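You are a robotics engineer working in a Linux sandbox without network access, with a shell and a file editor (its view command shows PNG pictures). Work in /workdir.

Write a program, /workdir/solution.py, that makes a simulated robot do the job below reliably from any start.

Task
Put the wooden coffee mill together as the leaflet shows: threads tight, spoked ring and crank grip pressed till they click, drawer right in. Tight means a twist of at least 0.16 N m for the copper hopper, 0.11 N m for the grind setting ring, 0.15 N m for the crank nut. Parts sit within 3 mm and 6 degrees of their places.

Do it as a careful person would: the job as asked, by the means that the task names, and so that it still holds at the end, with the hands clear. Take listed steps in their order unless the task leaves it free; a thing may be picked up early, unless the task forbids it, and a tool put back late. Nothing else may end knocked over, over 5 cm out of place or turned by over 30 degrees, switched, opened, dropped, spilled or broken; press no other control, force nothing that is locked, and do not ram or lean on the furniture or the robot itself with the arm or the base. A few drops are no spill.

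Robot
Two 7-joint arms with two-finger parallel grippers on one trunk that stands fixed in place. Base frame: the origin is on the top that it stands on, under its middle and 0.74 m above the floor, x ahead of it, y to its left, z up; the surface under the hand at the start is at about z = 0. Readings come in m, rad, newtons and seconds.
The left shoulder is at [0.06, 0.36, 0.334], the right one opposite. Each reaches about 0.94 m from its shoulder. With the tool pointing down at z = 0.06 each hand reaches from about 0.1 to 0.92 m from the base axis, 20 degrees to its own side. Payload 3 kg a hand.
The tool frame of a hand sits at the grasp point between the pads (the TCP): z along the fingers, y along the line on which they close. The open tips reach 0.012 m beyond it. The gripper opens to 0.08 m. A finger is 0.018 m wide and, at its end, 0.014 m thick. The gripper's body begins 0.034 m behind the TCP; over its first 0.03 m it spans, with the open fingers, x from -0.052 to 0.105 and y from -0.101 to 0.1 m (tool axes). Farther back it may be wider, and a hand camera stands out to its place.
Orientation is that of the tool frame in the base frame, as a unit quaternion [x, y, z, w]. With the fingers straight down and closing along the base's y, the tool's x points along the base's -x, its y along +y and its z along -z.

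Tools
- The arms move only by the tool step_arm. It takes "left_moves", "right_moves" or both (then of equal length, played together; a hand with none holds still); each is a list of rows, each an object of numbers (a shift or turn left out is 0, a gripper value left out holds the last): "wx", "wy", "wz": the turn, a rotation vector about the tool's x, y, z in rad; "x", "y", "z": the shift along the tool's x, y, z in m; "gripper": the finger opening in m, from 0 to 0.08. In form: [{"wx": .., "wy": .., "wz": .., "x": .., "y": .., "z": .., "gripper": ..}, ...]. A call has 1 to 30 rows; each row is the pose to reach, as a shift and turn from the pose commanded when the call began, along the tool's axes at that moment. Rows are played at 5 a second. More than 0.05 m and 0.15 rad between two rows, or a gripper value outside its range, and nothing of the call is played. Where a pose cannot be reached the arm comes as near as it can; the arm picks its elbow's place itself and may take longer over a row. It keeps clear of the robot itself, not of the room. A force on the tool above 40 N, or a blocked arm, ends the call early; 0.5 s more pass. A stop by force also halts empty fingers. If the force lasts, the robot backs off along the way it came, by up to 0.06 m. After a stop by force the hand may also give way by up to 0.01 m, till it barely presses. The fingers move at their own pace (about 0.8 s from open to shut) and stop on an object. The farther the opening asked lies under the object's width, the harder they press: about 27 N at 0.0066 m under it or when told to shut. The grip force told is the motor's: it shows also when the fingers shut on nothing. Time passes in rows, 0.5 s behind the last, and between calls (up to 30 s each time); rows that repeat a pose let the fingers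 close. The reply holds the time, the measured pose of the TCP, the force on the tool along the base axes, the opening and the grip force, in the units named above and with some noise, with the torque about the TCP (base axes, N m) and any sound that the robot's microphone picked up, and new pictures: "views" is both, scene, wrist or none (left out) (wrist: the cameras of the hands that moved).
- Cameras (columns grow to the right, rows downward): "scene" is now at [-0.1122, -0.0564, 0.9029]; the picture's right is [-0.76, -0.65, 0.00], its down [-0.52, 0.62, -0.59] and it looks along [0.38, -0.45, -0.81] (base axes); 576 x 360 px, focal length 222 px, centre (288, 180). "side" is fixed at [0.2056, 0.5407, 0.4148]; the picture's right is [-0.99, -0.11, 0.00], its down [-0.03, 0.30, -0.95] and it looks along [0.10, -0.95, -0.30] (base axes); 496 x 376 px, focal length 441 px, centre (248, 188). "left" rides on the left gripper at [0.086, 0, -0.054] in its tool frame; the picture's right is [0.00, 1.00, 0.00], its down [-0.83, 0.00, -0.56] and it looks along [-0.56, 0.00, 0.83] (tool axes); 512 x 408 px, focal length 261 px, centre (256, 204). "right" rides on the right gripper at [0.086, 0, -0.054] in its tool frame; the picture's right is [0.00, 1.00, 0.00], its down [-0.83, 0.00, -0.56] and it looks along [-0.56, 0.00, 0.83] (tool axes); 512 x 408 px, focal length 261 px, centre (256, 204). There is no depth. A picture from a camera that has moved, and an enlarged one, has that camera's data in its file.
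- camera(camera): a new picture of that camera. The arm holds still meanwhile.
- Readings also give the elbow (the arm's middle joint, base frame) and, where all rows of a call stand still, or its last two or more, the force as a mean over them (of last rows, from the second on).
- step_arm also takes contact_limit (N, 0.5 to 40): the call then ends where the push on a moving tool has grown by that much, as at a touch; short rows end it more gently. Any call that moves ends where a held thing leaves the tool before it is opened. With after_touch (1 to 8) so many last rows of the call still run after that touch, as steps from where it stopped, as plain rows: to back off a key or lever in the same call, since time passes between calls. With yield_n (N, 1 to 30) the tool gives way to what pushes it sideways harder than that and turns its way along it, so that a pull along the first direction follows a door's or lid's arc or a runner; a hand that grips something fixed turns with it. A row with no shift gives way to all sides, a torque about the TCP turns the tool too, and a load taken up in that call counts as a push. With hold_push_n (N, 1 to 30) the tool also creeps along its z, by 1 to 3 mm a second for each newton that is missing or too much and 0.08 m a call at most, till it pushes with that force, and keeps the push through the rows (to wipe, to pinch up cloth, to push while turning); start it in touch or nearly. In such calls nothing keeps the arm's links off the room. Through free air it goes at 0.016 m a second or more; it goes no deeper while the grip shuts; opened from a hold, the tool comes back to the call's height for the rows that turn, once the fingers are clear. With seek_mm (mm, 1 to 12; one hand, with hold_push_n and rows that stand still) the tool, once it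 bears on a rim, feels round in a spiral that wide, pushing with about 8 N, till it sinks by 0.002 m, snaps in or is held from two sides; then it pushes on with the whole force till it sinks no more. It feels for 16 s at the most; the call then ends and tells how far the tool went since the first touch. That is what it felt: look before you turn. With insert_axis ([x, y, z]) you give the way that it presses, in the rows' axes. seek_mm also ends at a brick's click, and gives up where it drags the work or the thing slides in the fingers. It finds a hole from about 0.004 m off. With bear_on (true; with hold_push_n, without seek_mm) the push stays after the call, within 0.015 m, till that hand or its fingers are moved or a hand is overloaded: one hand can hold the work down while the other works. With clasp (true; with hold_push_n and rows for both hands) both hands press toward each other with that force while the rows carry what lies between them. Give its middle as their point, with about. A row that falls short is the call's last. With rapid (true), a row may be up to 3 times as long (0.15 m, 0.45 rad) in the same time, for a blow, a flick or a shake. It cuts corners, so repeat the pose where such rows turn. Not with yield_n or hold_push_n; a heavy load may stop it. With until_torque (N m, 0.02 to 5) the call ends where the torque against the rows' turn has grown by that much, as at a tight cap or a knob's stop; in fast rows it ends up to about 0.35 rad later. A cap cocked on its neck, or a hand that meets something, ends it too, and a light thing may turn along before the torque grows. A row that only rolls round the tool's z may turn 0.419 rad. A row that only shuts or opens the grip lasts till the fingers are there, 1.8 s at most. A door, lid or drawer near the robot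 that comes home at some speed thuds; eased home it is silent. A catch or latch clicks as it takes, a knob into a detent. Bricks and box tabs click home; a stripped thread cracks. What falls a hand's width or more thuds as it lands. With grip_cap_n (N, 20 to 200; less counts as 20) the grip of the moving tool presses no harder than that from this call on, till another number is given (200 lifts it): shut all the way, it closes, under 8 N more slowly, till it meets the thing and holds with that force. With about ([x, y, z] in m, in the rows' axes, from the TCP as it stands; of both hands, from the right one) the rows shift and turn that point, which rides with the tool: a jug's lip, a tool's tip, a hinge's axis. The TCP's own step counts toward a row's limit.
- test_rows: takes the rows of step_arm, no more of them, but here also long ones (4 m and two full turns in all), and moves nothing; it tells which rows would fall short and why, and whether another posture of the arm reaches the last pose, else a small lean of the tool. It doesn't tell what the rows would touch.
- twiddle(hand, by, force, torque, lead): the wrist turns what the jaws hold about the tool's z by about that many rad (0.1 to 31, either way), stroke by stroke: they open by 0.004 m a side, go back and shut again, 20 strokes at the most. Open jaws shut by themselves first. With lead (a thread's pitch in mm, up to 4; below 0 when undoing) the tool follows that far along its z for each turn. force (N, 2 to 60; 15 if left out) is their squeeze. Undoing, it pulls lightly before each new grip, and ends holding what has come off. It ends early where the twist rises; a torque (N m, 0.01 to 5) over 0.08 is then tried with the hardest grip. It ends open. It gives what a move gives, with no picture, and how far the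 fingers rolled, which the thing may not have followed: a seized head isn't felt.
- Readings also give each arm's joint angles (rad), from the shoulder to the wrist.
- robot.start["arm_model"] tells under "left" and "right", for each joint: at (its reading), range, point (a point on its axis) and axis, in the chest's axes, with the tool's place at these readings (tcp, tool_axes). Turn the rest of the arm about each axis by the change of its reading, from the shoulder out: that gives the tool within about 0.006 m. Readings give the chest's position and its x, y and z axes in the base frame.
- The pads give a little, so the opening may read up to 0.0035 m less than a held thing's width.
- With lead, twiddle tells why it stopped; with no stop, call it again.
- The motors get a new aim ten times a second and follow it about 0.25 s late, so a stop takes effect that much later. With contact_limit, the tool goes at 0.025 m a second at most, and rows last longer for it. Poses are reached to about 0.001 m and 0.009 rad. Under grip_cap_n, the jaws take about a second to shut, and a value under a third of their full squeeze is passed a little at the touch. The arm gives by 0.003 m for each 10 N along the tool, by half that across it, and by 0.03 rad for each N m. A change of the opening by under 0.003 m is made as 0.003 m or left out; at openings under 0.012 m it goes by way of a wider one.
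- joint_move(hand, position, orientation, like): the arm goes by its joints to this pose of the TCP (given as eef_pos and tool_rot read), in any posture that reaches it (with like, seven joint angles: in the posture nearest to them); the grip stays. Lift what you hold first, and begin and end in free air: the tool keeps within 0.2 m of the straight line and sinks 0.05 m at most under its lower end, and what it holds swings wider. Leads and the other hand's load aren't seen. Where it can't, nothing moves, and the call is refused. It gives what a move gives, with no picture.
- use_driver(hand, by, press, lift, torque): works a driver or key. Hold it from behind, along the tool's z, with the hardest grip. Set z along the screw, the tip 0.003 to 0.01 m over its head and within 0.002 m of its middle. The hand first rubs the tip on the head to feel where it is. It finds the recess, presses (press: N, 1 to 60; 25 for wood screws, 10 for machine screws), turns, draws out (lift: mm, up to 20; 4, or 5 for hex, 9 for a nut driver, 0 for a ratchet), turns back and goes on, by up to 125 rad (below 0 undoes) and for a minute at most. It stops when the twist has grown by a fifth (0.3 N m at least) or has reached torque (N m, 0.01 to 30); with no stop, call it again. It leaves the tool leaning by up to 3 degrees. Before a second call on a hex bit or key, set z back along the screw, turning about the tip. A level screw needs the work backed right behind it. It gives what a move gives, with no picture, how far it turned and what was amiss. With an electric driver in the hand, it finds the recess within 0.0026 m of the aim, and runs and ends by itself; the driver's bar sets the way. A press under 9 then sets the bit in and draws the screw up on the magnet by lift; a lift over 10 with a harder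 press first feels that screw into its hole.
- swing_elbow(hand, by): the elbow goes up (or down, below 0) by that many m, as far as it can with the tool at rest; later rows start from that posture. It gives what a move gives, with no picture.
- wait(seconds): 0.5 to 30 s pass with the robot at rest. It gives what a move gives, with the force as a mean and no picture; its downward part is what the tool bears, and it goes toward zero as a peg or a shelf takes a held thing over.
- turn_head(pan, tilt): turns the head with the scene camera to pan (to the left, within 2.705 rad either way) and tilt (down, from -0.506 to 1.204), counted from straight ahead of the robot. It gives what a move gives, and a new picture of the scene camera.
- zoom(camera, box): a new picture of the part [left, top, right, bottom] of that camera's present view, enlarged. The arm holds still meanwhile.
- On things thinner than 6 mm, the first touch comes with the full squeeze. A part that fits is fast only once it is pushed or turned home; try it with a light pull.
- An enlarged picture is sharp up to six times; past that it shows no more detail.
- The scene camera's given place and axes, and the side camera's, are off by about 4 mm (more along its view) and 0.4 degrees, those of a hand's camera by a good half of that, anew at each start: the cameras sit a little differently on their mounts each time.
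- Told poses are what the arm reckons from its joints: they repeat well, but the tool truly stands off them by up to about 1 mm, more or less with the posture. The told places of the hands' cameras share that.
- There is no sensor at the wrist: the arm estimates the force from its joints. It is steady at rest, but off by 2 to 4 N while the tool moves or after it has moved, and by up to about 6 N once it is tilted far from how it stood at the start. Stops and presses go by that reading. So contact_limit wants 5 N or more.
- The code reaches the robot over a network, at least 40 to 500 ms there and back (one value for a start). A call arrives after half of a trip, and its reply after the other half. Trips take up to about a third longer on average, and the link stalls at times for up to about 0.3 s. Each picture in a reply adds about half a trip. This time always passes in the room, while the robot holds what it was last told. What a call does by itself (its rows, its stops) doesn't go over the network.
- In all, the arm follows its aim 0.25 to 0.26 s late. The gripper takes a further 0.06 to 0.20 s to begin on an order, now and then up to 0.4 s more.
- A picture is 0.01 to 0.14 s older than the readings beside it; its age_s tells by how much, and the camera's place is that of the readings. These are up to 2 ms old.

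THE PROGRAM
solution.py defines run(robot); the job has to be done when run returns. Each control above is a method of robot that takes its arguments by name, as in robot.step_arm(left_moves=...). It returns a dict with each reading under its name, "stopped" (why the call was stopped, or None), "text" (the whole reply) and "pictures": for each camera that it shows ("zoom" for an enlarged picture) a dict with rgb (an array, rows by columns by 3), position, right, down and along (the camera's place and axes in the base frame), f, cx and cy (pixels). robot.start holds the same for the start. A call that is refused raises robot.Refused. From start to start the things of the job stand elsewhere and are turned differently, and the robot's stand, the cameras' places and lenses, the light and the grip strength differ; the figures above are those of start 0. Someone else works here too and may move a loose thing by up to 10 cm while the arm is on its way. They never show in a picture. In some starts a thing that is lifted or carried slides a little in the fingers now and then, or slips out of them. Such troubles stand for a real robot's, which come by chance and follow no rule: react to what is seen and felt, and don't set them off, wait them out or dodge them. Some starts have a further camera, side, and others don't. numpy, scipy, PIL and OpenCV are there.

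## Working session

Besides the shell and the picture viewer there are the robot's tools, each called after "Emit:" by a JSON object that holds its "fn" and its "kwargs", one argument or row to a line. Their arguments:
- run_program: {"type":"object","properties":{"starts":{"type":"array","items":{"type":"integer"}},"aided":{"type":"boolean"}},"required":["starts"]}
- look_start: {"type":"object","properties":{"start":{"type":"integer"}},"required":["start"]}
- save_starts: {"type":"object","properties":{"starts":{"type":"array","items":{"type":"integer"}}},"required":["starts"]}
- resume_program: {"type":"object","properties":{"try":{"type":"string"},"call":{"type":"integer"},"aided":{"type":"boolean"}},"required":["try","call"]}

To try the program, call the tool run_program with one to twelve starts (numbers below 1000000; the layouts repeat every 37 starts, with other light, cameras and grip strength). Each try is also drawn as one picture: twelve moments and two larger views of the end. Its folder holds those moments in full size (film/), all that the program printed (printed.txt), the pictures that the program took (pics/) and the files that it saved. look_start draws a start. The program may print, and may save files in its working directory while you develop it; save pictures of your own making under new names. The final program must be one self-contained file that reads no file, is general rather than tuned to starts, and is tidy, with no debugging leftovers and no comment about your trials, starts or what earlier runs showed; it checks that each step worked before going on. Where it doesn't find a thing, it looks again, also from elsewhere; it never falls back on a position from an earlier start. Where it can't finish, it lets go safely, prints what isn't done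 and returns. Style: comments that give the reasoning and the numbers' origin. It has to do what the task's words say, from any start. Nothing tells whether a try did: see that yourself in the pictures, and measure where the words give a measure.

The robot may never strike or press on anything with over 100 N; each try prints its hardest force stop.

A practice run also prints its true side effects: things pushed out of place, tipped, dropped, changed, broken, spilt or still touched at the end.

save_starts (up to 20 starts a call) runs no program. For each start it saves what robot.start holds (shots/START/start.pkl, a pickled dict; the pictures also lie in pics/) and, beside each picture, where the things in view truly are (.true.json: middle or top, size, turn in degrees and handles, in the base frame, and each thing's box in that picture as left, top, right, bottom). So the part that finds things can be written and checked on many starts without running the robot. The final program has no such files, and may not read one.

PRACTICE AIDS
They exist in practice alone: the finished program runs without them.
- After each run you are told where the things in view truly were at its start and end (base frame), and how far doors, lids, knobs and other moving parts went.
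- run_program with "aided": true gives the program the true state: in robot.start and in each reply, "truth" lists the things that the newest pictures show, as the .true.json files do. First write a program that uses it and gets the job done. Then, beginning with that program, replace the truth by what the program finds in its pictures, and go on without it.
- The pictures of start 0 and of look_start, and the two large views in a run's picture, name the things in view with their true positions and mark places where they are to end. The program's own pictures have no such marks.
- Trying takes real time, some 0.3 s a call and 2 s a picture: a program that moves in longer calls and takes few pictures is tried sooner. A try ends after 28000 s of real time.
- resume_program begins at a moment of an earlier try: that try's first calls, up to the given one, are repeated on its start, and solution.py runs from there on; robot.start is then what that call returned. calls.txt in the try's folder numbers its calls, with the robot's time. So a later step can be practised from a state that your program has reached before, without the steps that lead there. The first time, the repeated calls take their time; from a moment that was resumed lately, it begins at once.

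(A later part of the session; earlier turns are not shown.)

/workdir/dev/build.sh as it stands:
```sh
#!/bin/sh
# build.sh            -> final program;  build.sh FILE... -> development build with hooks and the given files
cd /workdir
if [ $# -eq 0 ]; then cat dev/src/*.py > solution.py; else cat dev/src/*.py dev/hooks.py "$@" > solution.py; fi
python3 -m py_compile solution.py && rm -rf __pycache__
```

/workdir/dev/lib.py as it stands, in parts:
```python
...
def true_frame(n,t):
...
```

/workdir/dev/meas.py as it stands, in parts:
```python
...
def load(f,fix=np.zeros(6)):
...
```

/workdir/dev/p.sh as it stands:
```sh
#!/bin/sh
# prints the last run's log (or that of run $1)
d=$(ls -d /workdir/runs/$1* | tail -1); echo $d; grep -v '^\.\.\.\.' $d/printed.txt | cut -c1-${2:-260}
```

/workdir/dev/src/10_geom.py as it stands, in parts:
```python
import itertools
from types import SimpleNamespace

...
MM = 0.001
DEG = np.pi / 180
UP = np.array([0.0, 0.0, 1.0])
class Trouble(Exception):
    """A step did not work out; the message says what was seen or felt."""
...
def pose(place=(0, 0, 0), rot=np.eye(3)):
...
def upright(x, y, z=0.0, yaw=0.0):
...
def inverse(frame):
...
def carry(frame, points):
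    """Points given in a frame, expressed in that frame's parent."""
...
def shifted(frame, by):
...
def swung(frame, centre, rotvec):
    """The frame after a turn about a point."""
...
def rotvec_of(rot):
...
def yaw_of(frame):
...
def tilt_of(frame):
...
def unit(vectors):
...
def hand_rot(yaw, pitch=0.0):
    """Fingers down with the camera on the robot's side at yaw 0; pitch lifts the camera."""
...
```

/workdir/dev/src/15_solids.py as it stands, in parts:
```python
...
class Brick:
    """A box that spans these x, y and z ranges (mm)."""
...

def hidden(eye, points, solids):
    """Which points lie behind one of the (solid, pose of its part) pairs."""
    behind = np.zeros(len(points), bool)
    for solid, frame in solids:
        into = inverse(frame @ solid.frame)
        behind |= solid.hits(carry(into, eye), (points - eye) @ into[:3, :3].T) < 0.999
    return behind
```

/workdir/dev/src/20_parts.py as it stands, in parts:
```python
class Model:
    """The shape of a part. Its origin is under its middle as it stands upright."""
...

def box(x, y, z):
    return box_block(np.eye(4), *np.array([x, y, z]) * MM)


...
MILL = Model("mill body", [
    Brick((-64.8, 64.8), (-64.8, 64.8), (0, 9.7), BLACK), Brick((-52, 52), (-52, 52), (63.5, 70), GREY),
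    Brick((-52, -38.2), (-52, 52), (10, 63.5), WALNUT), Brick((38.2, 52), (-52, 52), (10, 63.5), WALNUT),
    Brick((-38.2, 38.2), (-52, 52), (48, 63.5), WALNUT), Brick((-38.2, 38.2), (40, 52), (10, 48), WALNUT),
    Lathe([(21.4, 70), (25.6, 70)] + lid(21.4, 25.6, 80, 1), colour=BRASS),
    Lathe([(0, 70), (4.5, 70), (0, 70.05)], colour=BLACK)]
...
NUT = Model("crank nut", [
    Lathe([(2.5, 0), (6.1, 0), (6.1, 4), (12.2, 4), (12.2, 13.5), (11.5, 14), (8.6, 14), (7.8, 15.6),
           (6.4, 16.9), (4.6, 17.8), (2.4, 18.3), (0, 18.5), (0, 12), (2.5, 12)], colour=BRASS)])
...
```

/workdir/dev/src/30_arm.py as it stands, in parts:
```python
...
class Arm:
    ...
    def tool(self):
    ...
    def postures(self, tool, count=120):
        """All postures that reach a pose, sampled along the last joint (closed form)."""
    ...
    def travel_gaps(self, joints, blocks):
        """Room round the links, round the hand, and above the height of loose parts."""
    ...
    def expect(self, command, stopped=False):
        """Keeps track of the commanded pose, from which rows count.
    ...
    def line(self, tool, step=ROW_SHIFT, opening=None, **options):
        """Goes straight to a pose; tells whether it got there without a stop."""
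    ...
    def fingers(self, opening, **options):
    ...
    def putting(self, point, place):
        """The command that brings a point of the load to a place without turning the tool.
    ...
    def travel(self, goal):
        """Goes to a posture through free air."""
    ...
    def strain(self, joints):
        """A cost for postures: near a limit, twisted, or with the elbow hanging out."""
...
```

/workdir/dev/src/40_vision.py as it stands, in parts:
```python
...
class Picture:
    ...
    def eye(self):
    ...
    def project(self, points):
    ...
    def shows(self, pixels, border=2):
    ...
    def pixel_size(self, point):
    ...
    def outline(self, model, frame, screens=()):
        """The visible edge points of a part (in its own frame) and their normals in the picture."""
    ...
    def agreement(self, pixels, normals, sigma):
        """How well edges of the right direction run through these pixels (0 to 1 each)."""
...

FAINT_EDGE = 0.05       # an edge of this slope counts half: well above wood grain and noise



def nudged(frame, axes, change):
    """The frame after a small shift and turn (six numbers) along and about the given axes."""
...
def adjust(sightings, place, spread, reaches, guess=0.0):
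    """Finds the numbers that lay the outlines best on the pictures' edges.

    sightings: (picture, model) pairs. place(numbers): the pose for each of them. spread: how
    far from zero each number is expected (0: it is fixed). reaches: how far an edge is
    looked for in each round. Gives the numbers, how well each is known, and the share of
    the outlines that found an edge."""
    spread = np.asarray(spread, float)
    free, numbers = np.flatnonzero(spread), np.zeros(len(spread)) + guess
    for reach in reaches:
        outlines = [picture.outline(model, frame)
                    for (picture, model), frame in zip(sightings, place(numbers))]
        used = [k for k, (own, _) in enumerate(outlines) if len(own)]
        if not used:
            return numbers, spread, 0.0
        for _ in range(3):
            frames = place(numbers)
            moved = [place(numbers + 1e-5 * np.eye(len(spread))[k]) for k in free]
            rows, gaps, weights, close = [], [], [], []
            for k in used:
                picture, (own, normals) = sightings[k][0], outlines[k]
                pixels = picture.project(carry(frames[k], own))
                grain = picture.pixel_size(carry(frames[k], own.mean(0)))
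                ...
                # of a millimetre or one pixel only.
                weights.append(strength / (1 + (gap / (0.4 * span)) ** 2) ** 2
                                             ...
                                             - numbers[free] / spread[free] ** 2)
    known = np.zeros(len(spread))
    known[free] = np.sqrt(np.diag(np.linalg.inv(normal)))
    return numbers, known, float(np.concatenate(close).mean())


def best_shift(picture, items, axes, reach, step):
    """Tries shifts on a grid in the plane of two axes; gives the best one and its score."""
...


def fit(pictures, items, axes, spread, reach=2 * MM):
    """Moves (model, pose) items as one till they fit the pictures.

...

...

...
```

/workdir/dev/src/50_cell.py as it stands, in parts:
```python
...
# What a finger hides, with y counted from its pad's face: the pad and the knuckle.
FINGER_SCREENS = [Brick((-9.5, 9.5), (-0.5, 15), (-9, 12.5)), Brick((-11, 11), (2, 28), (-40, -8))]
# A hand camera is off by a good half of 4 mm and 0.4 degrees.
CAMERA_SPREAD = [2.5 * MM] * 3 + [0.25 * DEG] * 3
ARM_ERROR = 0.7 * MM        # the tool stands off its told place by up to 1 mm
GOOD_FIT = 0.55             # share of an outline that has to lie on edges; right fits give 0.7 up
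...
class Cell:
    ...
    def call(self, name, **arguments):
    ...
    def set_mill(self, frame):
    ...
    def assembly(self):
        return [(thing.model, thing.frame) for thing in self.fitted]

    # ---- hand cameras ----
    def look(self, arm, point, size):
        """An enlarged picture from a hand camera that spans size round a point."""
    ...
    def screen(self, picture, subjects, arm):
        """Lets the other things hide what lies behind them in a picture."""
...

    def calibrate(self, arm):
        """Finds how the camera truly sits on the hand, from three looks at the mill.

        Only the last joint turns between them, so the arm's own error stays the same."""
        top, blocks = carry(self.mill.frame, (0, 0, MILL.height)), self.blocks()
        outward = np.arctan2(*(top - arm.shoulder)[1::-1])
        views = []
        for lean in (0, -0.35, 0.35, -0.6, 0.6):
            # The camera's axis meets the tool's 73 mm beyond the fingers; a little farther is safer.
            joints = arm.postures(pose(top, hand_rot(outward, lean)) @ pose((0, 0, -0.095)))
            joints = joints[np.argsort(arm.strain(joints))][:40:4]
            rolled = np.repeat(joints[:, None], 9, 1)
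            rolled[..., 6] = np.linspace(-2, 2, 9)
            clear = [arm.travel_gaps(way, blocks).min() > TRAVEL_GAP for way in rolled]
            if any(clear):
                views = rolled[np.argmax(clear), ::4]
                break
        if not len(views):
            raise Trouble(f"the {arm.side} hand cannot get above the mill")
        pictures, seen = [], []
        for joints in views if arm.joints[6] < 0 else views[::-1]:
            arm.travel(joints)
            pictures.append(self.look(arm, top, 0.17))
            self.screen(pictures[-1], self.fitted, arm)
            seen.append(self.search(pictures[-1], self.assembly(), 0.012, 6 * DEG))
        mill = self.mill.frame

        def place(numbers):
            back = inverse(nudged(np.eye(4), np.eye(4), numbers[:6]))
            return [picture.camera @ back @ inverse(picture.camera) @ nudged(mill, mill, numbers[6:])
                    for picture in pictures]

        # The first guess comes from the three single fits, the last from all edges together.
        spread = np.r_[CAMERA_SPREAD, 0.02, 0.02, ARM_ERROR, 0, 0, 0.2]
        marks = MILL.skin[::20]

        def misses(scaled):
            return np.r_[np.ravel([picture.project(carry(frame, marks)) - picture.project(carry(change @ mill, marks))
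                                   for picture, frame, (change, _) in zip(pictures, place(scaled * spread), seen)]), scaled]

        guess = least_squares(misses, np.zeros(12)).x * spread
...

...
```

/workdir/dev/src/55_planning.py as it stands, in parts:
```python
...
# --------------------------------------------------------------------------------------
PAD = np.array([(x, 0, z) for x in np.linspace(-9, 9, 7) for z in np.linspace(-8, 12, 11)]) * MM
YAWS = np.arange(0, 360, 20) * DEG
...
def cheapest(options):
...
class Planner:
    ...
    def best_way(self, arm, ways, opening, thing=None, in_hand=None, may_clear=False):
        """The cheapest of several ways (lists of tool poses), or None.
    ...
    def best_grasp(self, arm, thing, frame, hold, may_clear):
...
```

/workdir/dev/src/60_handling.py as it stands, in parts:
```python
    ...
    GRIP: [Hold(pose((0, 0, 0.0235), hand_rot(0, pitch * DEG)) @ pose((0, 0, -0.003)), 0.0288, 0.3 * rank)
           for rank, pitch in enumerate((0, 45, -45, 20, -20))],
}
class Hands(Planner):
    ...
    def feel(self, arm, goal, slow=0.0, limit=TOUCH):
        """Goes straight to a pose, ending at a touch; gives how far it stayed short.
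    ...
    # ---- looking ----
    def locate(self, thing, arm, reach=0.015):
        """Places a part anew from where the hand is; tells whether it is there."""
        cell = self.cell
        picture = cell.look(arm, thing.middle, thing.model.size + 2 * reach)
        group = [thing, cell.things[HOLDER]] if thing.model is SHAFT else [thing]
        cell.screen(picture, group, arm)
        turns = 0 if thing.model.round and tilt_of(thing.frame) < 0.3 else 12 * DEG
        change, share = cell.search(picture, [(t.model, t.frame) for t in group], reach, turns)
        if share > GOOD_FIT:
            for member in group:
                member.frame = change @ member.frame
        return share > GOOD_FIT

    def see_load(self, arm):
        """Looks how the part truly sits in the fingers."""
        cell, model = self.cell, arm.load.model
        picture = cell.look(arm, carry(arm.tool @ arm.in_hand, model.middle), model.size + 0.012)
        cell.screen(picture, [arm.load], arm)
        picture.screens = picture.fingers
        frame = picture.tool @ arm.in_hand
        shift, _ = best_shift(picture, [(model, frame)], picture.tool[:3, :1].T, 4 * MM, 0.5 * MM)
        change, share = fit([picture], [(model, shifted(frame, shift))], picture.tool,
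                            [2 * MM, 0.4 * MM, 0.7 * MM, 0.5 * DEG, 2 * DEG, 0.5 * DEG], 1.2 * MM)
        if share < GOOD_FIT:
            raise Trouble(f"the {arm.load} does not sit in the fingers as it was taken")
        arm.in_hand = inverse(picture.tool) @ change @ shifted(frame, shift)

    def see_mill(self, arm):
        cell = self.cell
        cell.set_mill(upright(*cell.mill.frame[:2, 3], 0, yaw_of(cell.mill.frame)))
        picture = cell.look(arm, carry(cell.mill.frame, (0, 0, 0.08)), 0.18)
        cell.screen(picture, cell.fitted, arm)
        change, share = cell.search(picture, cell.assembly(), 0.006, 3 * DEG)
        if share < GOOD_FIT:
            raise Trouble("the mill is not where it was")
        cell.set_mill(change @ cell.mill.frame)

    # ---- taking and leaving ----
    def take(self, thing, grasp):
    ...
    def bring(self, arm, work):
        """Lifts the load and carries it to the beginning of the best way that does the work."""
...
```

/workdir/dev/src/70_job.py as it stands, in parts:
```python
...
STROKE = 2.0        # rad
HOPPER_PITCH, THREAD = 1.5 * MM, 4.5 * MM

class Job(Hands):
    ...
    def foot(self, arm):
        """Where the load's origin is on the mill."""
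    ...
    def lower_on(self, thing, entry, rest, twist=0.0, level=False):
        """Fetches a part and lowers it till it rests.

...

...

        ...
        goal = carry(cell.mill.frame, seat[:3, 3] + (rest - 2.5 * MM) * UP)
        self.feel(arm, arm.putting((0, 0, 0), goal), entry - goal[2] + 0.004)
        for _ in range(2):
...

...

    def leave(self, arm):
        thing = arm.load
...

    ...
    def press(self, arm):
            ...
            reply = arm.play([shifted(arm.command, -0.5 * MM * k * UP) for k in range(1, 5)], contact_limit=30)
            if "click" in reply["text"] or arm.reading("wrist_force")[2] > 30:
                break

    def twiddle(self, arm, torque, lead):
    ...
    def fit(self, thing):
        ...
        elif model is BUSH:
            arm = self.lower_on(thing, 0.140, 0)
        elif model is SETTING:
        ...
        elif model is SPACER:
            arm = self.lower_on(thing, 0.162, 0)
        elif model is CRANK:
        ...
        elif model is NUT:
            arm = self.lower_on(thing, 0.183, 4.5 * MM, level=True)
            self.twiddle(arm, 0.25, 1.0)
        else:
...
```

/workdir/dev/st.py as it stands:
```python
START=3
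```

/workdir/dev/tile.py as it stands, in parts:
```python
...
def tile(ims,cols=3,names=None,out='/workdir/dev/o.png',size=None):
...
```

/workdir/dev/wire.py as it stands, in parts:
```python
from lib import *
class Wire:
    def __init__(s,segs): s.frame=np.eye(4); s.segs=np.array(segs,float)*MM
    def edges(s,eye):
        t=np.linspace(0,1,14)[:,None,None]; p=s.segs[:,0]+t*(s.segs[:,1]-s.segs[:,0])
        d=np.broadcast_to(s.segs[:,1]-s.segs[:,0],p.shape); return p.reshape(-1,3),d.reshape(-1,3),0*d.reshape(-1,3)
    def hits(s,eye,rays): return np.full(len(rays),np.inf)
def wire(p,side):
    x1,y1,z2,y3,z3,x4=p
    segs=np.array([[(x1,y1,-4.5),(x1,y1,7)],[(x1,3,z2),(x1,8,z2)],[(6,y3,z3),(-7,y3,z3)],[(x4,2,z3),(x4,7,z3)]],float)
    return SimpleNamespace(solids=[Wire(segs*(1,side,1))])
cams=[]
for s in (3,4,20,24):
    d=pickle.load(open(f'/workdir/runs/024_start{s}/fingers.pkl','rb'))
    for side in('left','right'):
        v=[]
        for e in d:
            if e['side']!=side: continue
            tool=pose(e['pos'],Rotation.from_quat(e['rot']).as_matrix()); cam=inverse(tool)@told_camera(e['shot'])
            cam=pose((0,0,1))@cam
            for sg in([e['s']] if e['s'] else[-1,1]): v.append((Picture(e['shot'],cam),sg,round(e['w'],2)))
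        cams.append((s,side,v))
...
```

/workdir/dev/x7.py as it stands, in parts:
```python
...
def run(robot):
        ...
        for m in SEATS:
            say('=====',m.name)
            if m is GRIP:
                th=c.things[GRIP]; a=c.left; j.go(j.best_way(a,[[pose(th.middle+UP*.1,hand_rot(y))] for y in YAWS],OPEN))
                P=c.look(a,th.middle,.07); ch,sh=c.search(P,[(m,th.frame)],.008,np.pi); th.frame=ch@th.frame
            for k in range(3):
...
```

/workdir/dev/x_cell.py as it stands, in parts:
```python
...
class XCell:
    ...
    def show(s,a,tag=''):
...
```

```bash
cd /workdir
python3 - <<'E'
p='dev/src/10_geom.py'; s=open(p).read()
s=s.replace("import itertools\n","import copy\nimport itertools\n")
open(p,'w').write(s)

p='dev/src/15_solids.py'; s=open(p).read()
s=s.replace('''def hidden(eye''','''class Wire:
    """Straight edges, each given by its two ends (mm); they hide nothing."""

    def __init__(self, ends):
        self.frame, self.colour = np.eye(4), None
        start, end = np.array(ends, float).transpose(1, 0, 2) * MM
        self.points = np.linspace(start, end, 14).reshape(-1, 3)
        self.directions = np.tile(end - start, (14, 1))

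    def edges(self, eye):
        return self.points, self.directions, 0 * self.points

    def hits(self, eye, rays):
        return np.full(len(rays), np.inf)

    def skin(self):
        return self.points


def hidden(eye''')
open(p,'w').write(s)

p='dev/src/20_parts.py'; s=open(p).read()
s=s.replace('''def box(x, y, z):''','''def joined(name, members):
    """One model made of (model, pose) members."""
    solids = []
    for model, frame in members:
        for solid in map(copy.copy, model.solids):
            solid.frame = frame @ solid.frame
            solids.append(solid)
    return Model(name, solids, round_=False)


def box(x, y, z):''')
open(p,'w').write(s)

p='dev/src/40_vision.py'; s=open(p).read()
a=s.index('def best_shift')
s=s[:a]+'''def best_shift(picture, model, frame, axes, reach, step):
    """Tries shifts on a grid along the given axes; gives the best pose and its score."""
    ticks = np.arange(-int(reach / step), int(reach / step) + 1) * step
    shifts = np.array(list(itertools.product(ticks, repeat=len(axes)))) @ axes
    own, normals = picture.outline(model, frame)
    if len(own) < 8:
        return frame, 0.0
    every = slice(None, None, 1 + len(own) // 250)
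    points = carry(frame, own[every])
    pixels = picture.project(points + shifts[:, None])
    sigma = 0.45 * step / picture.pixel_size(points.mean(0))
    scores = (picture.agreement(pixels, normals[every], sigma) * picture.shows(pixels)).mean(1)
    return shifted(frame, shifts[scores.argmax()]), scores.max()


def fit(picture, model, frame, axes, spread, reach=2 * MM, start=None):
    """Moves a part along and about the axes till it fits the picture.

    frame is where it is expected and spread how sure that is; start is a better first guess.
    Gives the pose, and the share of its outline that lies on edges."""
    # A model a tenth of a millimetre too large looks like a part nearer to the camera. A
    # seventh number, a shift along the line of sight, takes that up and is then dropped.
    sight = carry(frame, model.middle) - picture.eye
    spread = np.r_[spread, 2 * SIZE_ERROR / model.size]
    guess = np.zeros(7)
    if start is not None:
        change = inverse(axes) @ start @ inverse(frame) @ axes
        guess[:6] = np.r_[change[:3, 3], rotvec_of(change[:3, :3])]
    numbers, share = adjust([(picture, model)], lambda n: [shifted(nudged(frame, axes, n[:6]), n[6] * sight)],
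                            spread, reach * np.array([1, 0.5, 0.25]), guess)
    return nudged(frame, axes, numbers[:6]), share
'''
s=s.replace('''    looked for in each round. Gives the numbers, how well each is known, and the share of
    the outlines that found an edge."""''','''    looked for in each round. Gives the numbers and the share of the outlines that found an edge."""''')
s=s.replace("return numbers, spread, 0.0","return numbers, 0.0")
s=s.replace('''    known = np.zeros(len(spread))
    known[free] = np.sqrt(np.diag(np.linalg.inv(normal)))
    return numbers, known, float''','''    return numbers, float''')
s=s.replace("FAINT_EDGE = 0.05       # an edge of this slope counts half: well above wood grain and noise\n\n\n","FAINT_EDGE = 0.05       # an edge of this slope counts half: well above wood grain and noise\nSIZE_ERROR = 0.12 * MM  # how well the models' radii are known\n\n")
open(p,'w').write(s)

p='dev/src/50_cell.py'; s=open(p).read()
s=s.replace('''FINGER_SCREENS = [Brick((-9.5, 9.5), (-0.5, 15), (-9, 12.5)), Brick((-11, 11), (2, 28), (-40, -8))]
''','''FINGER_SCREENS = [Brick((-9, 9), (-0.3, 15), (-6.2, 11.2)), Brick((-11, 11), (7, 28), (-40, -6))]
# Four sharp edges of the black pad on the open finger at +y and at -y, measured in enlarged pictures.
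PAD_EDGES = np.array([[(8.4, 49.25, -3), (8.4, 49.25, 8.5)], [(8.4, 43, 9.86), (8.4, 48, 9.86)],
                      [(6, 47.85, -5.6), (-7, 47.85, -5.6)], [(-8.3, 42, -5.6), (-8.3, 47, -5.6)]])
PADS = [Model("pad", [Wire(PAD_EDGES * (1, side, 1))], round_=False) for side in (1, -1)]
''')
s=s.replace('''        return [(thing.model, thing.frame) for thing in self.fitted]
''','''        return joined("mill", [(thing.model, on_mill) for thing, on_mill in self.fitted.items()])
''')
a=s.index('    def calibrate')
s=s[:a]+'''    def calibrate(self, arm):
        """Finds how the camera truly sits on the hand.

        The open fingers fix its place. Its tilt comes from three looks at the mill; only the
        last joint turns between them, so the arm's own error stays the same."""
        arm.fingers(OPEN)
        sightings, seen, mill = [], [], self.mill.frame
        for pad in PADS:
            picture = self.look(arm, carry(arm.tool, pad.middle), 0.042)
            picture.screens = []
            sightings.append((picture, pad))
            seen.append(best_shift(picture, pad, picture.tool, picture.camera[:3, :2].T, 9 * MM, 0.5 * MM)[0])
        top, blocks = carry(mill, (0, 0, MILL.height)), self.blocks()
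        for lean in (0, -0.35, 0.35, -0.6, 0.6):
            # The camera's axis meets the tool's 73 mm beyond the fingers; a little farther is safer.
            heading = np.arctan2(*(top - arm.shoulder)[1::-1])
            joints = arm.postures(pose(top, hand_rot(heading, lean)) @ pose((0, 0, -0.095)))
            rolled = np.repeat(joints[np.argsort(arm.strain(joints))][:40:4, None], 9, 1)
            rolled[..., 6] = np.linspace(-2, 2, 9) * (1 if arm.joints[6] < 0 else -1)
            clear = [way for way in rolled if arm.travel_gaps(way, blocks).min() > TRAVEL_GAP]
            for joints in clear[0][::4] if clear else []:
                arm.travel(joints)
                picture = self.look(arm, top, 0.18)
                self.screen(picture, [self.mill], arm)
                frame, share = self.search(picture, MILL, mill, 0.015, 6 * DEG)
                if share > GOOD_FIT:
                    sightings.append((picture, MILL))
                    seen.append(frame)
            if clear:
                break

        def place(numbers):
            back = inverse(nudged(np.eye(4), np.eye(4), numbers[:6]))
            return [picture.camera @ back @ inverse(picture.camera)
                    @ (nudged(mill, mill, numbers[6:]) if model is MILL else picture.tool)
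                    for picture, model in sightings]

        def misses(scaled):
            pixels = [picture.project(carry(frame, model.skin[::9])) - picture.project(carry(found, model.skin[::9]))
                      for (picture, model), frame, found in zip(sightings, place(scaled * spread), seen)]
            return np.r_[np.vstack(pixels).ravel() / 3, scaled]

        # The first guess comes from the single fits, the last from all edges together.
        spread = np.r_[CAMERA_SPREAD, 0.02, 0.02, ARM_ERROR, 0, 0, 0.2]
        numbers, share = adjust(sightings, place, spread, (1.5 * MM, 0.8 * MM, 0.4 * MM),
                                least_squares(misses, np.zeros(12)).x * spread)
        if share < GOOD_FIT:
            raise Trouble(f"the {arm.side} camera does not show the fingers and the mill as it should")
        self.mount_error[arm] = self.mount_error.get(arm, np.eye(4)) @ nudged(np.eye(4), np.eye(4), numbers[:6])
        self.set_mill(nudged(mill, mill, numbers[6:]))

    def search(self, picture, model, frame, reach, yaw_reach):
        """Finds a part that stands up to reach off on the table, and is turned by up to yaw_reach."""
        middle = carry(frame, model.middle)
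        step = np.clip(reach / 12, 0.8 * MM, 2.5 * MM)
        turns = int(yaw_reach * model.size / 2 / (1.5 * step))
        tries = [best_shift(picture, model, swung(frame, middle, yaw * UP), np.eye(3)[:2], reach, step)
                 for yaw in np.arange(-turns, turns + 1) * yaw_reach / max(turns, 1)]
        frame = max(tries, key=lambda found: found[1])[0]
        return fit(picture, model, frame, pose(carry(frame, model.middle)),
                   [3 * MM, 3 * MM, ARM_ERROR, 0, 0, min(yaw_reach, 0.1)], max(1.5 * step, 1.5 * MM))
'''
s=s.replace("ARM_ERROR = 0.7 * MM ","ARM_ERROR = 0.5 * MM ")
open(p,'w').write(s)

p='dev/src/55_planning.py'; s=open(p).read()
s=s.replace("for x in np.linspace(-9, 9, 7) for z in np.linspace(-8, 12, 11)]) * MM","for x in np.linspace(-8.4, 8.4, 7) for z in np.linspace(-5.6, 12, 11)]) * MM")
open(p,'w').write(s)

p='dev/src/60_handling.py'; s=open(p).read()
a=s.index('    def locate'); b=s.index('    # ---- taking and leaving')
s=s[:a]+'''    def locate(self, thing, arm, reach=0.015):
        """Places a part anew from where the hand is; tells whether it is there."""
        cell = self.cell
        picture = cell.look(arm, thing.middle, thing.model.size + 2 * reach)
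        cell.screen(picture, [thing], arm)
        turns = 0 if thing.model.round and not thing.lies else 12 * DEG
        frame, share = cell.search(picture, thing.model, thing.frame, reach, turns)
        if share > GOOD_FIT:
            thing.frame = frame
        return share > GOOD_FIT

    def see_load(self, arm):
        """Looks how the part truly sits in the fingers."""
        cell, model = self.cell, arm.load.model
        picture = cell.look(arm, carry(arm.tool @ arm.in_hand, model.middle), model.size + 0.012)
        frame = picture.tool @ arm.in_hand
        start, _ = best_shift(picture, model, frame, UP[None], 4 * MM, 0.5 * MM)
        frame, share = fit(picture, model, frame, picture.tool,
                           [0.6 * MM, 0.3 * MM, 0.8 * MM, 0.5 * DEG, 2 * DEG, 0.5 * DEG], 1.2 * MM, start)
        if share < GOOD_FIT:
            raise Trouble(f"the {arm.load} does not sit in the fingers as it was taken")
        arm.in_hand = inverse(picture.tool) @ frame

    def see_mill(self, arm):
        cell, model = self.cell, self.cell.assembly()
        frame = upright(*cell.mill.frame[:2, 3], 0, yaw_of(cell.mill.frame))
        picture = cell.look(arm, carry(frame, model.middle), 0.19)
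        cell.screen(picture, cell.fitted, arm)
        frame, share = cell.search(picture, model, frame, 0.02, 6 * DEG)
        if share < GOOD_FIT:
            raise Trouble("the mill is not where it was")
        cell.set_mill(frame)
        return picture

'''+s[b:]
s=s.replace("for rank, pitch in enumerate((0, 45, -45, 20, -20))],","for rank, pitch in enumerate((0, -50, -45, -55, 45, 20, -20))],")
open(p,'w').write(s)

p='dev/src/70_job.py'; s=open(p).read()
a=s.index('        self.feel(arm, arm.putting((0, 0, 0), goal), entry'); b=s.index('    def leave')
s=s[:a]+'''        sideways = unit(arm.tool[:3, 1] * (1, 1, 0))
        slow = entry - goal[2] + 0.004
        for offset in PECKS:
            aim = goal + offset[0] * np.cross(sideways, UP) + offset[1] * sideways
            if slow is None:
                arm.line(arm.putting((0, 0, 0), np.r_[aim[:2], stuck + 2 * MM]))
            self.feel(arm, arm.putting((0, 0, 0), aim), slow or 0.1)
            stuck, slow = (arm.tool @ arm.in_hand)[2, 3], None
            if self.foot(arm)[2] < seat[2, 3] + rest + 1.3 * MM:
                return arm
        raise Trouble(f"the {thing} does not go down to its place")

'''+s[b:]
s=s.replace("HOPPER_PITCH,","PECKS = np.array([(0, 0), (0, 0), (1, 0), (-1, 0), (0, 1), (0, -1), (1.8, 0), (-1.8, 0), (1.2, 1.2), (-1.2, -1.2),\n                  (1.2, -1.2), (-1.2, 1.2)]) * MM\nHOPPER_PITCH,",1)
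s=s.replace('"click" in reply','"snap" in reply')
s=s.replace('0.183, 4.5 * MM, level=True)\n            self.twiddle(arm, 0.25, 1.0)','0.183, 6.4 * MM, level=True)\n            self.twiddle(arm, 0.25, 1.0)')
s=s.replace("arm = self.lower_on(thing, 0.140, 0)","arm = self.lower_on(thing, 0.172, 0)").replace("arm = self.lower_on(thing, 0.162, 0)","arm = self.lower_on(thing, 0.172, 0)")
open(p,'w').write(s)

p='dev/hooks.py'; s=open(p).read()
a=s.index('def fit(pictures'); b=s.index('_cal=Cell')
s=s[:a]+'''def fit(P,model,frame,*a,**k):
    f,share=_fit(P,model,frame,*a,**k)
    overlay(P,[(model,f)],f'{model.name} {share:.2f}')
    say(f'  fit{DEV.pic:03d}',model.name,'at',f[:3,3]*1e3,'yaw %.1f tilt %.1f share %.2f'%(yaw_of(f)/DEG,tilt_of(f)/DEG,share))
    return f,share
'''+s[b:]
s=s.replace("say('REFUSED',name,e); raise","raise")
open(p,'w').write(s)
p='dev/x7.py'; s=open(p).read()
s=s.replace("ch,sh=c.search(P,[(m,th.frame)],.008,np.pi); th.frame=ch@th.frame","th.frame,sh=c.search(P,m,th.frame,.008,np.pi)")
s=s.replace("            say('=====',m.name)\n","            say('=====',m.name)\n            if m is NUT: break\n")
open(p,'w').write(s)
E
dev/build.sh dev/st.py dev/x7.py
```

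```text
(no output)
```

Emit:
{"fn": "run_program", "kwargs": {
  "starts": [3],
  "aided": true
}}

```text
start 3: the program ran to its end; ended at 737 s after 301 calls; force stops 0; side effects: none; picture: runs/025_start3/film.png
truly, at the start (base frame, m): wooden coffee mill middle [0.423, -0.133, 0.04], turned -91.0 degrees; grounds drawer middle [0.288, -0.41, 0.022], turned 168.0 degrees; ring burr middle [0.102, -0.19, 0.01], turned -41.0 degrees; burr shaft middle [0.431, -0.3, 0.066], turned -89.0 degrees; bronze bush middle [0.262, -0.236, 0.012], turned -160.0 degrees; crank spacer middle [0.317, -0.221, 0.004], turned -138.0 degrees; mill crank middle [0.252, 0.01, 0.012], turned 62.0 degrees; copper hopper middle [0.218, -0.117, 0.028], turned 55.0 degrees; spoked bearing ring middle [0.418, 0.107, 0.01], turned -141.0 degrees; grind setting ring middle [0.299, -0.097, 0.01], turned -91.0 degrees; crank nut middle [0.395, -0.01, 0.009], turned 109.0 degrees; crank grip middle [0.326, 0.115, 0.014], turned -128.0 degrees; shaft holder middle [0.432, -0.335, 0.014], turned -89.0 degrees; leaflet middle [0.614, -0.078, 0.133], turned -89.0 degrees; mesh filter middle [0.44, 0.25, 0.032], turned -90.0 degrees; teal dripper middle [0.31, 0.239, 0.033], turned -90.0 degrees
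truly, at the end (base frame, m): wooden coffee mill middle [0.427, -0.134, 0.04], turned -95.0 degrees; grounds drawer middle [0.388, -0.131, 0.032], turned -96.0 degrees; ring burr middle [0.427, -0.134, 0.08], turned 5.0 degrees; burr shaft middle [0.427, -0.134, 0.121], turned -95.0 degrees; bronze bush middle [0.427, -0.134, 0.136], turned -96.0 degrees; crank spacer middle [0.427, -0.134, 0.156], turned 48.0 degrees; mill crank middle [0.424, -0.171, 0.169], turned -95.0 degrees; copper hopper middle [0.427, -0.134, 0.097], turned 34.0 degrees; spoked bearing ring middle [0.427, -0.134, 0.13], turned -117.0 degrees; grind setting ring middle [0.427, -0.134, 0.142], turned -95.0 degrees; crank nut middle [0.395, -0.01, 0.009], turned 109.0 degrees; crank grip middle [0.326, 0.115, 0.014], turned -128.0 degrees
261]   fit039 crank spacer at [ 315.93 -220.19   -0.4 ] yaw -138.0 tilt 0.0 share 0.91
[268]   fit040 crank spacer at [ 424.84 -135.72  195.81] yaw 45.0 tilt 0.4 share 0.77
[268]   in hand moved [ 0.05 -0.43  0.09] [ 0.13  0.23 -0.01] origin [ 3.71 -0.46 15.16]
[269]   fit041 mill at [ 425.63 -134.69   -0.03] yaw -94.6 tilt 0.0 share 0.84
[271] rests crank spacer foot [  0.23   0.63 151.42]
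[274]   fit042 mill at [ 425.75 -134.49    0.41] yaw -94.6 tilt 0.0 share 0.84
[274]   truth crank spacer ([0.427, -0.135, 0.156], 48.0, 0, [0.152, 0.161])
[274]   truth mill body ([0.427, -0.134, 0.04], -95.0, 0, [0.0, 0.08])
[274] saved crank_spacer
[274] ===== crank
[274] plan crank right cost 2.4+1.6 w18 pitch 0 in way [] uses [('r', 1.6)] 0.1s
[281]   fit043 crank at [235.59 -22.66   0.09] yaw 61.9 tilt 0.0 share 0.86
[288]   fit044 crank at [ 426.4  -134.07  195.58] yaw -94.3 tilt 0.3 share 0.78
[288]   in hand moved [-0.17 -0.03  0.05] [ 0.26  0.05 -0.27] origin [ 0.21 -0.09 13.36]
[289]   fit045 mill at [ 427.9  -134.19   -0.28] yaw -94.8 tilt 0.0 share 0.84
[291] step_arm r {'contact_limit': 7.0} [ 427.9 -134.5  174.8] F [-4.0, -1.6, -0.8] T [-0.01, -0.35, 0.41] w 17.8 | stopped in row 21 (right hand): touch
[291]      foot [  0.09  -0.03 161.72] F [-4.  -1.6 -0.8]
[292] step_arm r {'contact_limit': 7.0} [ 427.9 -134.4  174.8] F [-2.4, -0.6, -2.1] T [-0.15, -0.19, 0.38] w 17.8 | stopped in row 3 (right hand): touch
[292]      foot [ -0.01  -0.03 161.72] F [-2.4 -0.6 -2.1]
[292] rests crank foot [ -0.01  -0.03 161.72]
[295]   fit046 mill at [ 427.92 -134.08   -0.22] yaw -94.7 tilt 0.0 share 0.82
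[295]   truth crank ([0.424, -0.171, 0.169], -95.0, 7, [0.151, 0.186])
[295]   truth mill body ([0.427, -0.134, 0.04], -95.0, 0, [0.0, 0.08])
[295] saved crank
[295] ===== crank nut
............................................................................................................................................................................................................................................................................................................................................................................................................................................................................................................................................................................................................................................................................................................................
```

```bash
cd /workdir; dev/p.sh 025 150 | grep -v 'saved\|truth mill body\|stopped in\| plan \| move \|step_arm' | head -120
```

```text
/workdir/runs/025_start3
[7]   fit001 mill body at [ 423.18 -133.51   -1.58] yaw -91.4 tilt 0.0 share 0.92
[9]   fit002 mill body at [ 421.47 -134.45   -1.23] yaw -91.2 tilt 0.0 share 0.88
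[11]   fit003 mill body at [ 421.1  -132.78   -1.82] yaw -91.5 tilt 0.0 share 0.90
[11] calibrated left [ 1.03  0.84 -2.01] [ 1.65 -0.12  0.01] mill [ 421.92 -133.54   -0.01] -91.32972114353127
[19]   fit004 mill body at [ 424.84 -136.34    1.38] yaw -91.3 tilt 0.0 share 0.82
[21]   fit005 mill body at [ 420.29 -134.33    1.27] yaw -91.4 tilt 0.0 share 0.79
[23]   fit006 mill body at [ 424.66 -130.3     2.26] yaw -91.4 tilt 0.0 share 0.85
[23] calibrated right [-1.18 -0.07  6.21] [-1.75 -0.49  2.36] mill [ 423.9  -133.59   -0.97] -91.59678682501149
[23] ===== drawer
[26]   fit007 copper hopper at [ 218.94 -117.29   -0.29] yaw 55.0 tilt 0.0 share 0.87
[33]      foot [-173.18 -264.14    0.79] F [-3.3  0.2 -0.7]
[37]   fit008 copper hopper at [165.54  47.69  -0.56] yaw 0.0 tilt 0.0 share 0.89
[44]   fit009 grind setting ring at [298.4  -97.52  -0.1 ] yaw -91.0 tilt 0.0 share 0.86
[52]      foot [ -67.14 -291.16    0.77] F [-0.2  0.4  0.1]
[56]   fit010 grind setting ring at [132.53 -58.8   -0.04] yaw 160.0 tilt 0.0 share 0.94
[59]   fit011 drawer at [ 287.   -411.59   -0.67] yaw 167.7 tilt 0.0 share 0.79
[67]   fit012 drawer at [ 307.02 -130.98   31.19] yaw -92.1 tilt 0.2 share 0.83
[67]   in hand moved [ 0.31 -0.23 -0.75] [0.09 0.04 0.41] origin [-12.82  -0.37  29.78]
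[68]   fit013 mill at [ 404.43 -133.41   -0.52] yaw -94.3 tilt 0.0 share 0.80
[71]      foot [  0.56 -88.33  11.84] F [-0.5  0.9 -1.9]
[72]      foot [  0.03 -86.67  11.04] F [ 0.7  1.1 -1.6]
[82]   fit014 mill at [ 407.68 -129.99   -0.18] yaw -94.6 tilt 0.0 share 0.59
[82]   truth drawer ([0.388, -0.131, 0.032], -94.0, 0, [0.01, 0.054])
[82] ===== ring burr
[85]   fit015 ring burr at [ 100.9  -190.99   -0.03] yaw -41.0 tilt 0.0 share 0.89
[92]   fit016 ring burr at [ 405.34 -130.98   91.26] yaw 5.4 tilt 0.4 share 0.94
[92]   in hand moved [ 1.25 -0.42 -0.07] [ 0.12  0.32 -0.01] origin [ 8.73 -0.47 24.06]
[93]   fit017 mill at [ 425.29 -134.31    0.22] yaw -92.7 tilt 0.0 share 0.89
[95] rests ring burr foot [-0.21  0.44 69.08]
[98]   fit018 mill at [ 425.4  -134.03    0.26] yaw -92.7 tilt 0.0 share 0.86
[98]   truth ring burr ([0.426, -0.134, 0.08], 7.0, 0, [0.07, 0.09])
[98] ===== burr shaft
[104]   fit019 burr shaft at [ 432.23 -299.11    3.89] yaw -86.8 tilt 0.0 share 0.79
[110]   fit020 burr shaft at [ 426.73 -133.41  102.06] yaw -92.5 tilt 0.2 share 0.82
[110]   in hand moved [-0.44  0.02  0.21] [-0.06  0.12  0.08] origin [-0.13  0.12 95.92]
[111]   fit021 mill at [ 427.7  -133.69   -0.65] yaw -92.8 tilt 0.0 share 0.85
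[113]      foot [-0.25 -0.11 58.93] F [-1.3 -2.6 -1.5]
[114]      foot [-0.33  0.05 58.93] F [-1.5 -1.4 -0.6]
[114] rests burr shaft foot [-0.33  0.05 58.93]
[117]   fit022 mill at [ 427.6  -133.66   -0.16] yaw -92.8 tilt 0.0 share 0.87
[117]   truth burr shaft ([0.427, -0.134, 0.121], -96.0, 0, [0.058, 0.183])
[117] ===== copper hopper
[120]   fit023 copper hopper at [165.62  47.67  -0.9 ] yaw 0.0 tilt 0.0 share 0.87
[128]   fit024 copper hopper at [ 427.82 -134.81  195.63] yaw 107.1 tilt 0.3 share 0.86
[128]   in hand moved [-0.22 -0.1   0.03] [-0.09  0.3  -0.09] origin [-28.21   0.01  36.83]
[129]   fit025 mill at [ 427.44 -134.11   -1.05] yaw -92.7 tilt 0.0 share 0.88
[131]      foot [-0.32 -0.42 74.78] F [-0.1 -0.6 -7.6]
[132]      foot [-0.1  -0.42 74.79] F [-1.3 -2.7 -1.9]
[132] rests copper hopper foot [-0.1  -0.42 74.79]
[140]      foot [-0.34  0.1  73.99] F [-1.9 -2.3 -2.9]
[194]      foot [-0.93 -0.14 70.3 ] F [-3.2  1.3  0.1]
[195]      foot [-1.68 -0.09 70.28] F [-2.1  0.1 -2.5]
[198]   fit026 mill at [ 427.96 -134.66   -0.78] yaw -94.8 tilt 0.0 share 0.87
[198]   truth copper hopper ([0.427, -0.134, 0.097], 34.0, 0, [0.07, 0.125])
[198] ===== spoked ring
[201]   fit027 spoked ring at [419.26 107.52  -0.4 ] yaw -141.0 tilt 0.0 share 0.94
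[208]   fit028 spoked ring at [ 428.3  -134.14  194.08] yaw -114.8 tilt 1.2 share 0.88
[208]   in hand moved [-0.35 -0.19 -0.85] [-0.05  1.19 -0.05] origin [-14.76  -0.16  22.72]
[209]   fit029 mill at [ 427.88 -134.47   -1.04] yaw -94.7 tilt 0.0 share 0.82
[211]      foot [  0.32   0.03 122.25] F [-1.7 -1.8  0.6]
[212]      foot [  0.37   0.01 122.25] F [-3.  -1.9 -0.1]
[212] rests spoked ring foot [  0.37   0.01 122.25]
[213]      foot [  0.36   0.11 122.15] F [-4.6 -1.9  5.3]
[214]      foot [  0.29   0.08 122.05] F [-6.7 -2.  11.5]
[215]      foot [  0.27   0.19 121.95] F [-8.7 -2.  17.6]
[216]      foot [  0.25  -0.13 120.85] F [-11.1  -2.9  21.2]
[219]   fit030 mill at [ 427.91 -134.36   -0.66] yaw -94.7 tilt 0.0 share 0.82
[219]   truth spoked ring ([0.427, -0.134, 0.13], -116.0, 0, [0.12, 0.14])
[219] ===== bronze bush
[224]   fit031 bronze bush at [ 261.08 -236.19    0.46] yaw -160.0 tilt 0.0 share 0.93
[231]   fit032 bronze bush at [ 426.54 -134.11  192.71] yaw -94.7 tilt 0.9 share 0.89
[231]   in hand moved [ 1.17 -0.44  1.07] [0.34 0.72 0.  ] origin [ 1.36 -0.61 30.3 ]
[232]   fit033 mill at [ 426.2  -134.55    0.06] yaw -94.8 tilt 0.0 share 0.81
[235] rests bronze bush foot [ -0.41   0.55 124.21]
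[238]   fit034 mill at [ 426.19 -134.49    0.19] yaw -94.7 tilt 0.0 share 0.81
[238]   truth bronze bush ([0.427, -0.134, 0.136], -95.0, 0, [0.125, 0.148])
[238] ===== grind setting ring
[242]   fit035 grind setting ring at [132.5  -58.58   0.01] yaw 160.0 tilt 0.0 share 0.93
[249]   fit036 grind setting ring at [ 424.76 -135.38  194.55] yaw -94.6 tilt 0.5 share 0.83
[249]   in hand moved [ 0.69 -0.4   0.7 ] [ 0.2  -0.24  0.  ] origin [ 0.45 -0.47 21.49]
[250]   fit037 mill at [ 426.18 -134.47   -0.23] yaw -94.7 tilt 0.0 share 0.83
[252]      foot [  0.06   0.76 136.14] F [1.5 0.1 0.3]
[253] rests grind setting ring foot [  0.1    0.69 136.14]
[254] twiddle l {'by': 31, 'force': 15, 'torque': 0.2, 'lead': 1.5} [ 427.5 -133.7  154. ] F [1.0, 0.3, 0.2] T [0.32, -0.07, 0.03] w 57.8 | fingers ro
[257]   fit038 mill at [ 425.87 -134.35    0.29] yaw -94.6 tilt 0.0 share 0.85
[257]   truth grind setting ring ([0.427, -0.134, 0.142], -95.0, 0, [0.132, 0.152])
[257] ===== crank spacer
[261]   fit039 crank spacer at [ 315.93 -220.19   -0.4 ] yaw -138.0 tilt 0.0 share 0.91
[268]   fit040 crank spacer at [ 424.84 -135.72  195.81] yaw 45.0 tilt 0.4 share 0.77
[268]   in hand moved [ 0.05 -0.43  0.09] [ 0.13  0.23 -0.01] origin [ 3.71 -0.46 15.16]
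[269]   fit041 mill at [ 425.63 -134.69   -0.03] yaw -94.6 tilt 0.0 share 0.84
[271] rests crank spacer foot [  0.23   0.63 151.42]
[274]   fit042 mill at [ 425.75 -134.49    0.41] yaw -94.6 tilt 0.0 share 0.84
[274]   truth crank spacer ([0.427, -0.135, 0.156], 48.0, 0, [0.152, 0.161])
[274] ===== crank
[281]   fit043 crank at [235.59 -22.66   0.09] yaw 61.9 tilt 0.0 share 0.86
[288]   fit044 crank at [ 426.4  -134.07  195.58] yaw -94.3 tilt 0.3 share 0.78
[288]   in hand moved [-0.17 -0.03  0.05] [ 0.26  0.05 -0.27] origin [ 0.21 -0.09 13.36]
[289]   fit045 mill at [ 427.9  -134.19   -0.28] yaw -94.8 tilt 0.0 share 0.84
[291]      foot [  0.09  -0.03 161.72] F [-4.  -1.6 -0.8]
[292]      foot [ -0.01  -0.03 161.72] F [-2.4 -0.6 -2.1]
[292] rests crank foot [ -0.01  -0.03 161.72]
[295]   fit046 mill at [ 427.92 -134.08   -0.22] yaw -94.7 tilt 0.0 share 0.82
[295]   truth crank ([0.424, -0.171, 0.169], -95.0, 7, [0.151, 0.186])
[295] ===== crank nut
```

```bash
cd /workdir/runs/025_start3; python3 /workdir/dev/tile.py 3 $(ls fit013*jpg fit014*jpg fit019*jpg fit037*jpg fit045*jpg fit046*jpg); tail -12 calls.txt | cut -c1-150
```

```text
285 705.5 s step_arm
286 709.2 s joint_move
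287 711.5 s joint_move
288 711.8 s zoom
289 712.4 s zoom
290 718.0 s step_arm
291 723.1 s step_arm
292 724.6 s step_arm
293 725.8 s step_arm
294 727.5 s step_arm
295 727.8 s zoom
296 736.8 s joint_move
```

View /workdir/dev/o.png

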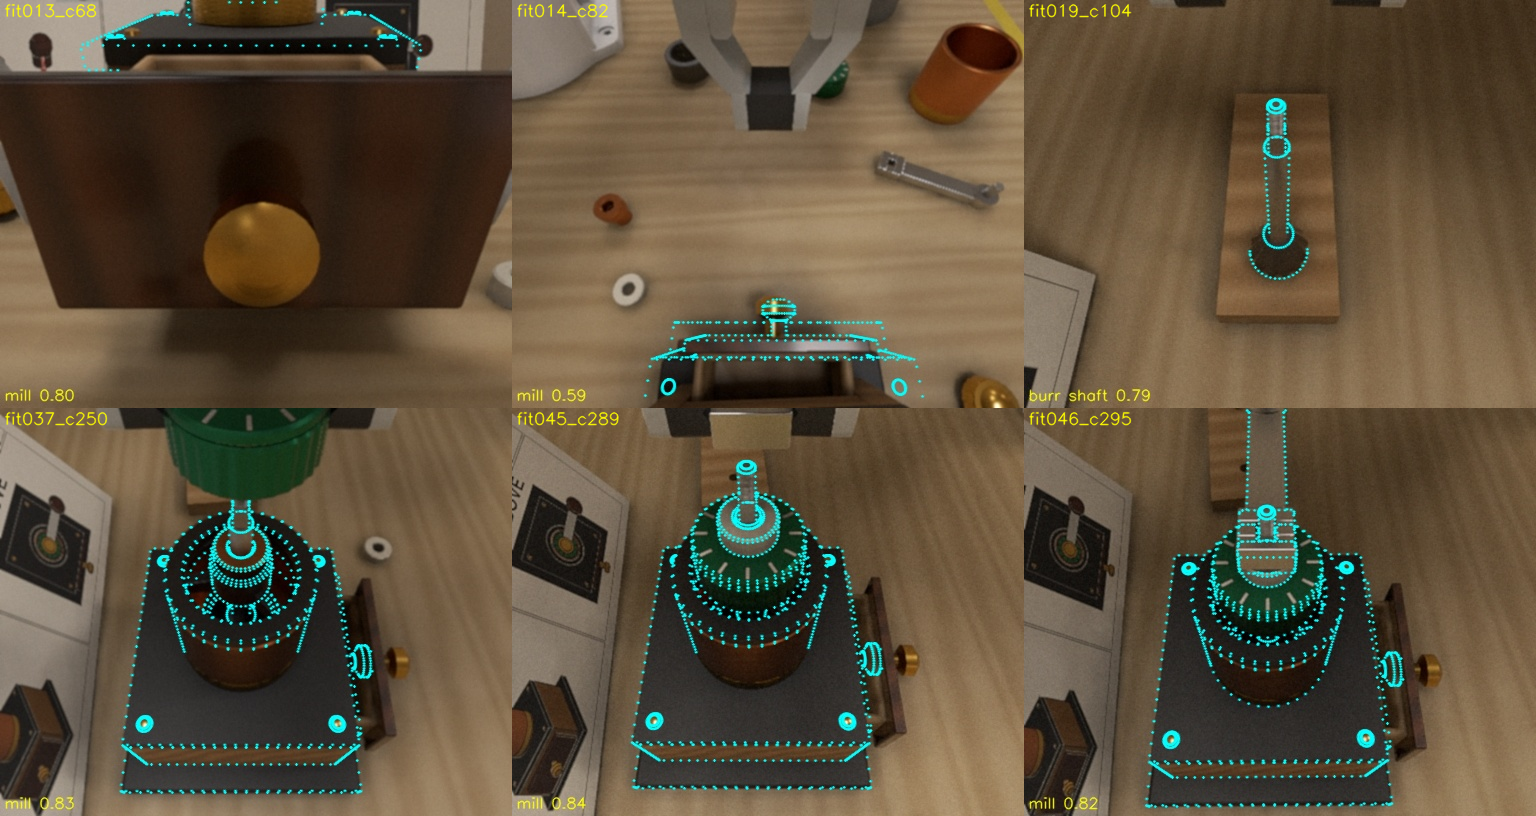

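```bash
cd /workdir
cat dev/mkstate.py; python3 dev/mkstate.py 025 crank; cat > dev/x8.py <<'E'
def viewer(j,a,target,dist,az,el):
    c=j.cell; d=np.array([np.cos(el)*np.cos(az),np.cos(el)*np.sin(az),np.sin(el)]); z=-d; x=unit(np.cross(z,UP))*-1; cam=pose(target+dist*d,np.c_[x,np.cross(z,x),z])
    w=j.best_way(a,[[cam@inverse(c.mount[a])]],OPEN); say('view',w and w.cost); return w
def side(c,tag,size=.12):
    P=c.look(c.left,carry(c.mill.frame,(.02,0,.16)),size); cv2.imwrite(f'side_{DEV.n:03d}_{tag}.jpg',P.rgb[::-1,::-1,::-1])
    say(tag,[(m.name.split()[-1],DEV.truth[m]['yaw'],DEV.truth[m]['tilt'],DEV.truth[m]['foot_top_z']) for m in(SPOKED,SHAFT,CRANK,NUT,GRIP)])
def run(robot):
    DEV.verbose=False
    try:
        c=restore(robot); j=Job(c); c.call('camera',camera='scene'); tr(*SEATS,MILL)
        c.set_mill(true_frame(MILL,DEV.truth[MILL]))
        a=c.right
        w=cheapest(viewer(j,c.left,carry(c.mill.frame,(.02,0,.16)),.3,az*DEG,20*DEG) for az in(150,165,135))
        j.go(w); c.left.park=lambda:None
        side(c,'start')
        def fetch(thing,options,work):
            hold=options[0]; g=j.best_grasp(a,thing,thing.frame,hold,False); j.take(thing,g); return j.bring(a,work)
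        j.fetch=fetch
        j.lower_on(c.things[NUT],.183,6.4*MM,level=True); side(c,'on',.07)
        for k in range(5):
            r=c.call('twiddle',hand='right',by=9.4,force=15,torque=.25,lead=.8); a.expect(a.tool,True); print(r['text'].split('\n')[-6:]); show(a); side(c,'tw',.07)
        save_state(c,'nut')
    except Exception: traceback.print_exc(file=__import__('sys').stdout)
    print('.'*700)
E
dev/build.sh dev/state.py dev/x8.py
```

```text
# mkstate.py RUN NAME -> dev/state.py
import sys,glob,pickle,zlib,base64
d=glob.glob(f'/workdir/runs/{sys.argv[1]}*')[0]; st=pickle.load(open(f'{d}/{sys.argv[2]}.state','rb'))
s=int(d.split('start')[1].split('_')[0]); start=st.pop('start',None)
if start is None:
    start=pickle.load(open(f'/workdir/shots/{s}/start.pkl','rb'))
    for p in start['pictures'].values(): p['rgb']=p['rgb'].shape
open('/workdir/dev/state.py','w').write('STATE=%r\n'%base64.b64encode(zlib.compress(pickle.dumps((st,start)))))
print(d,'call',st['n'])
/workdir/runs/025_start3 call 295
```

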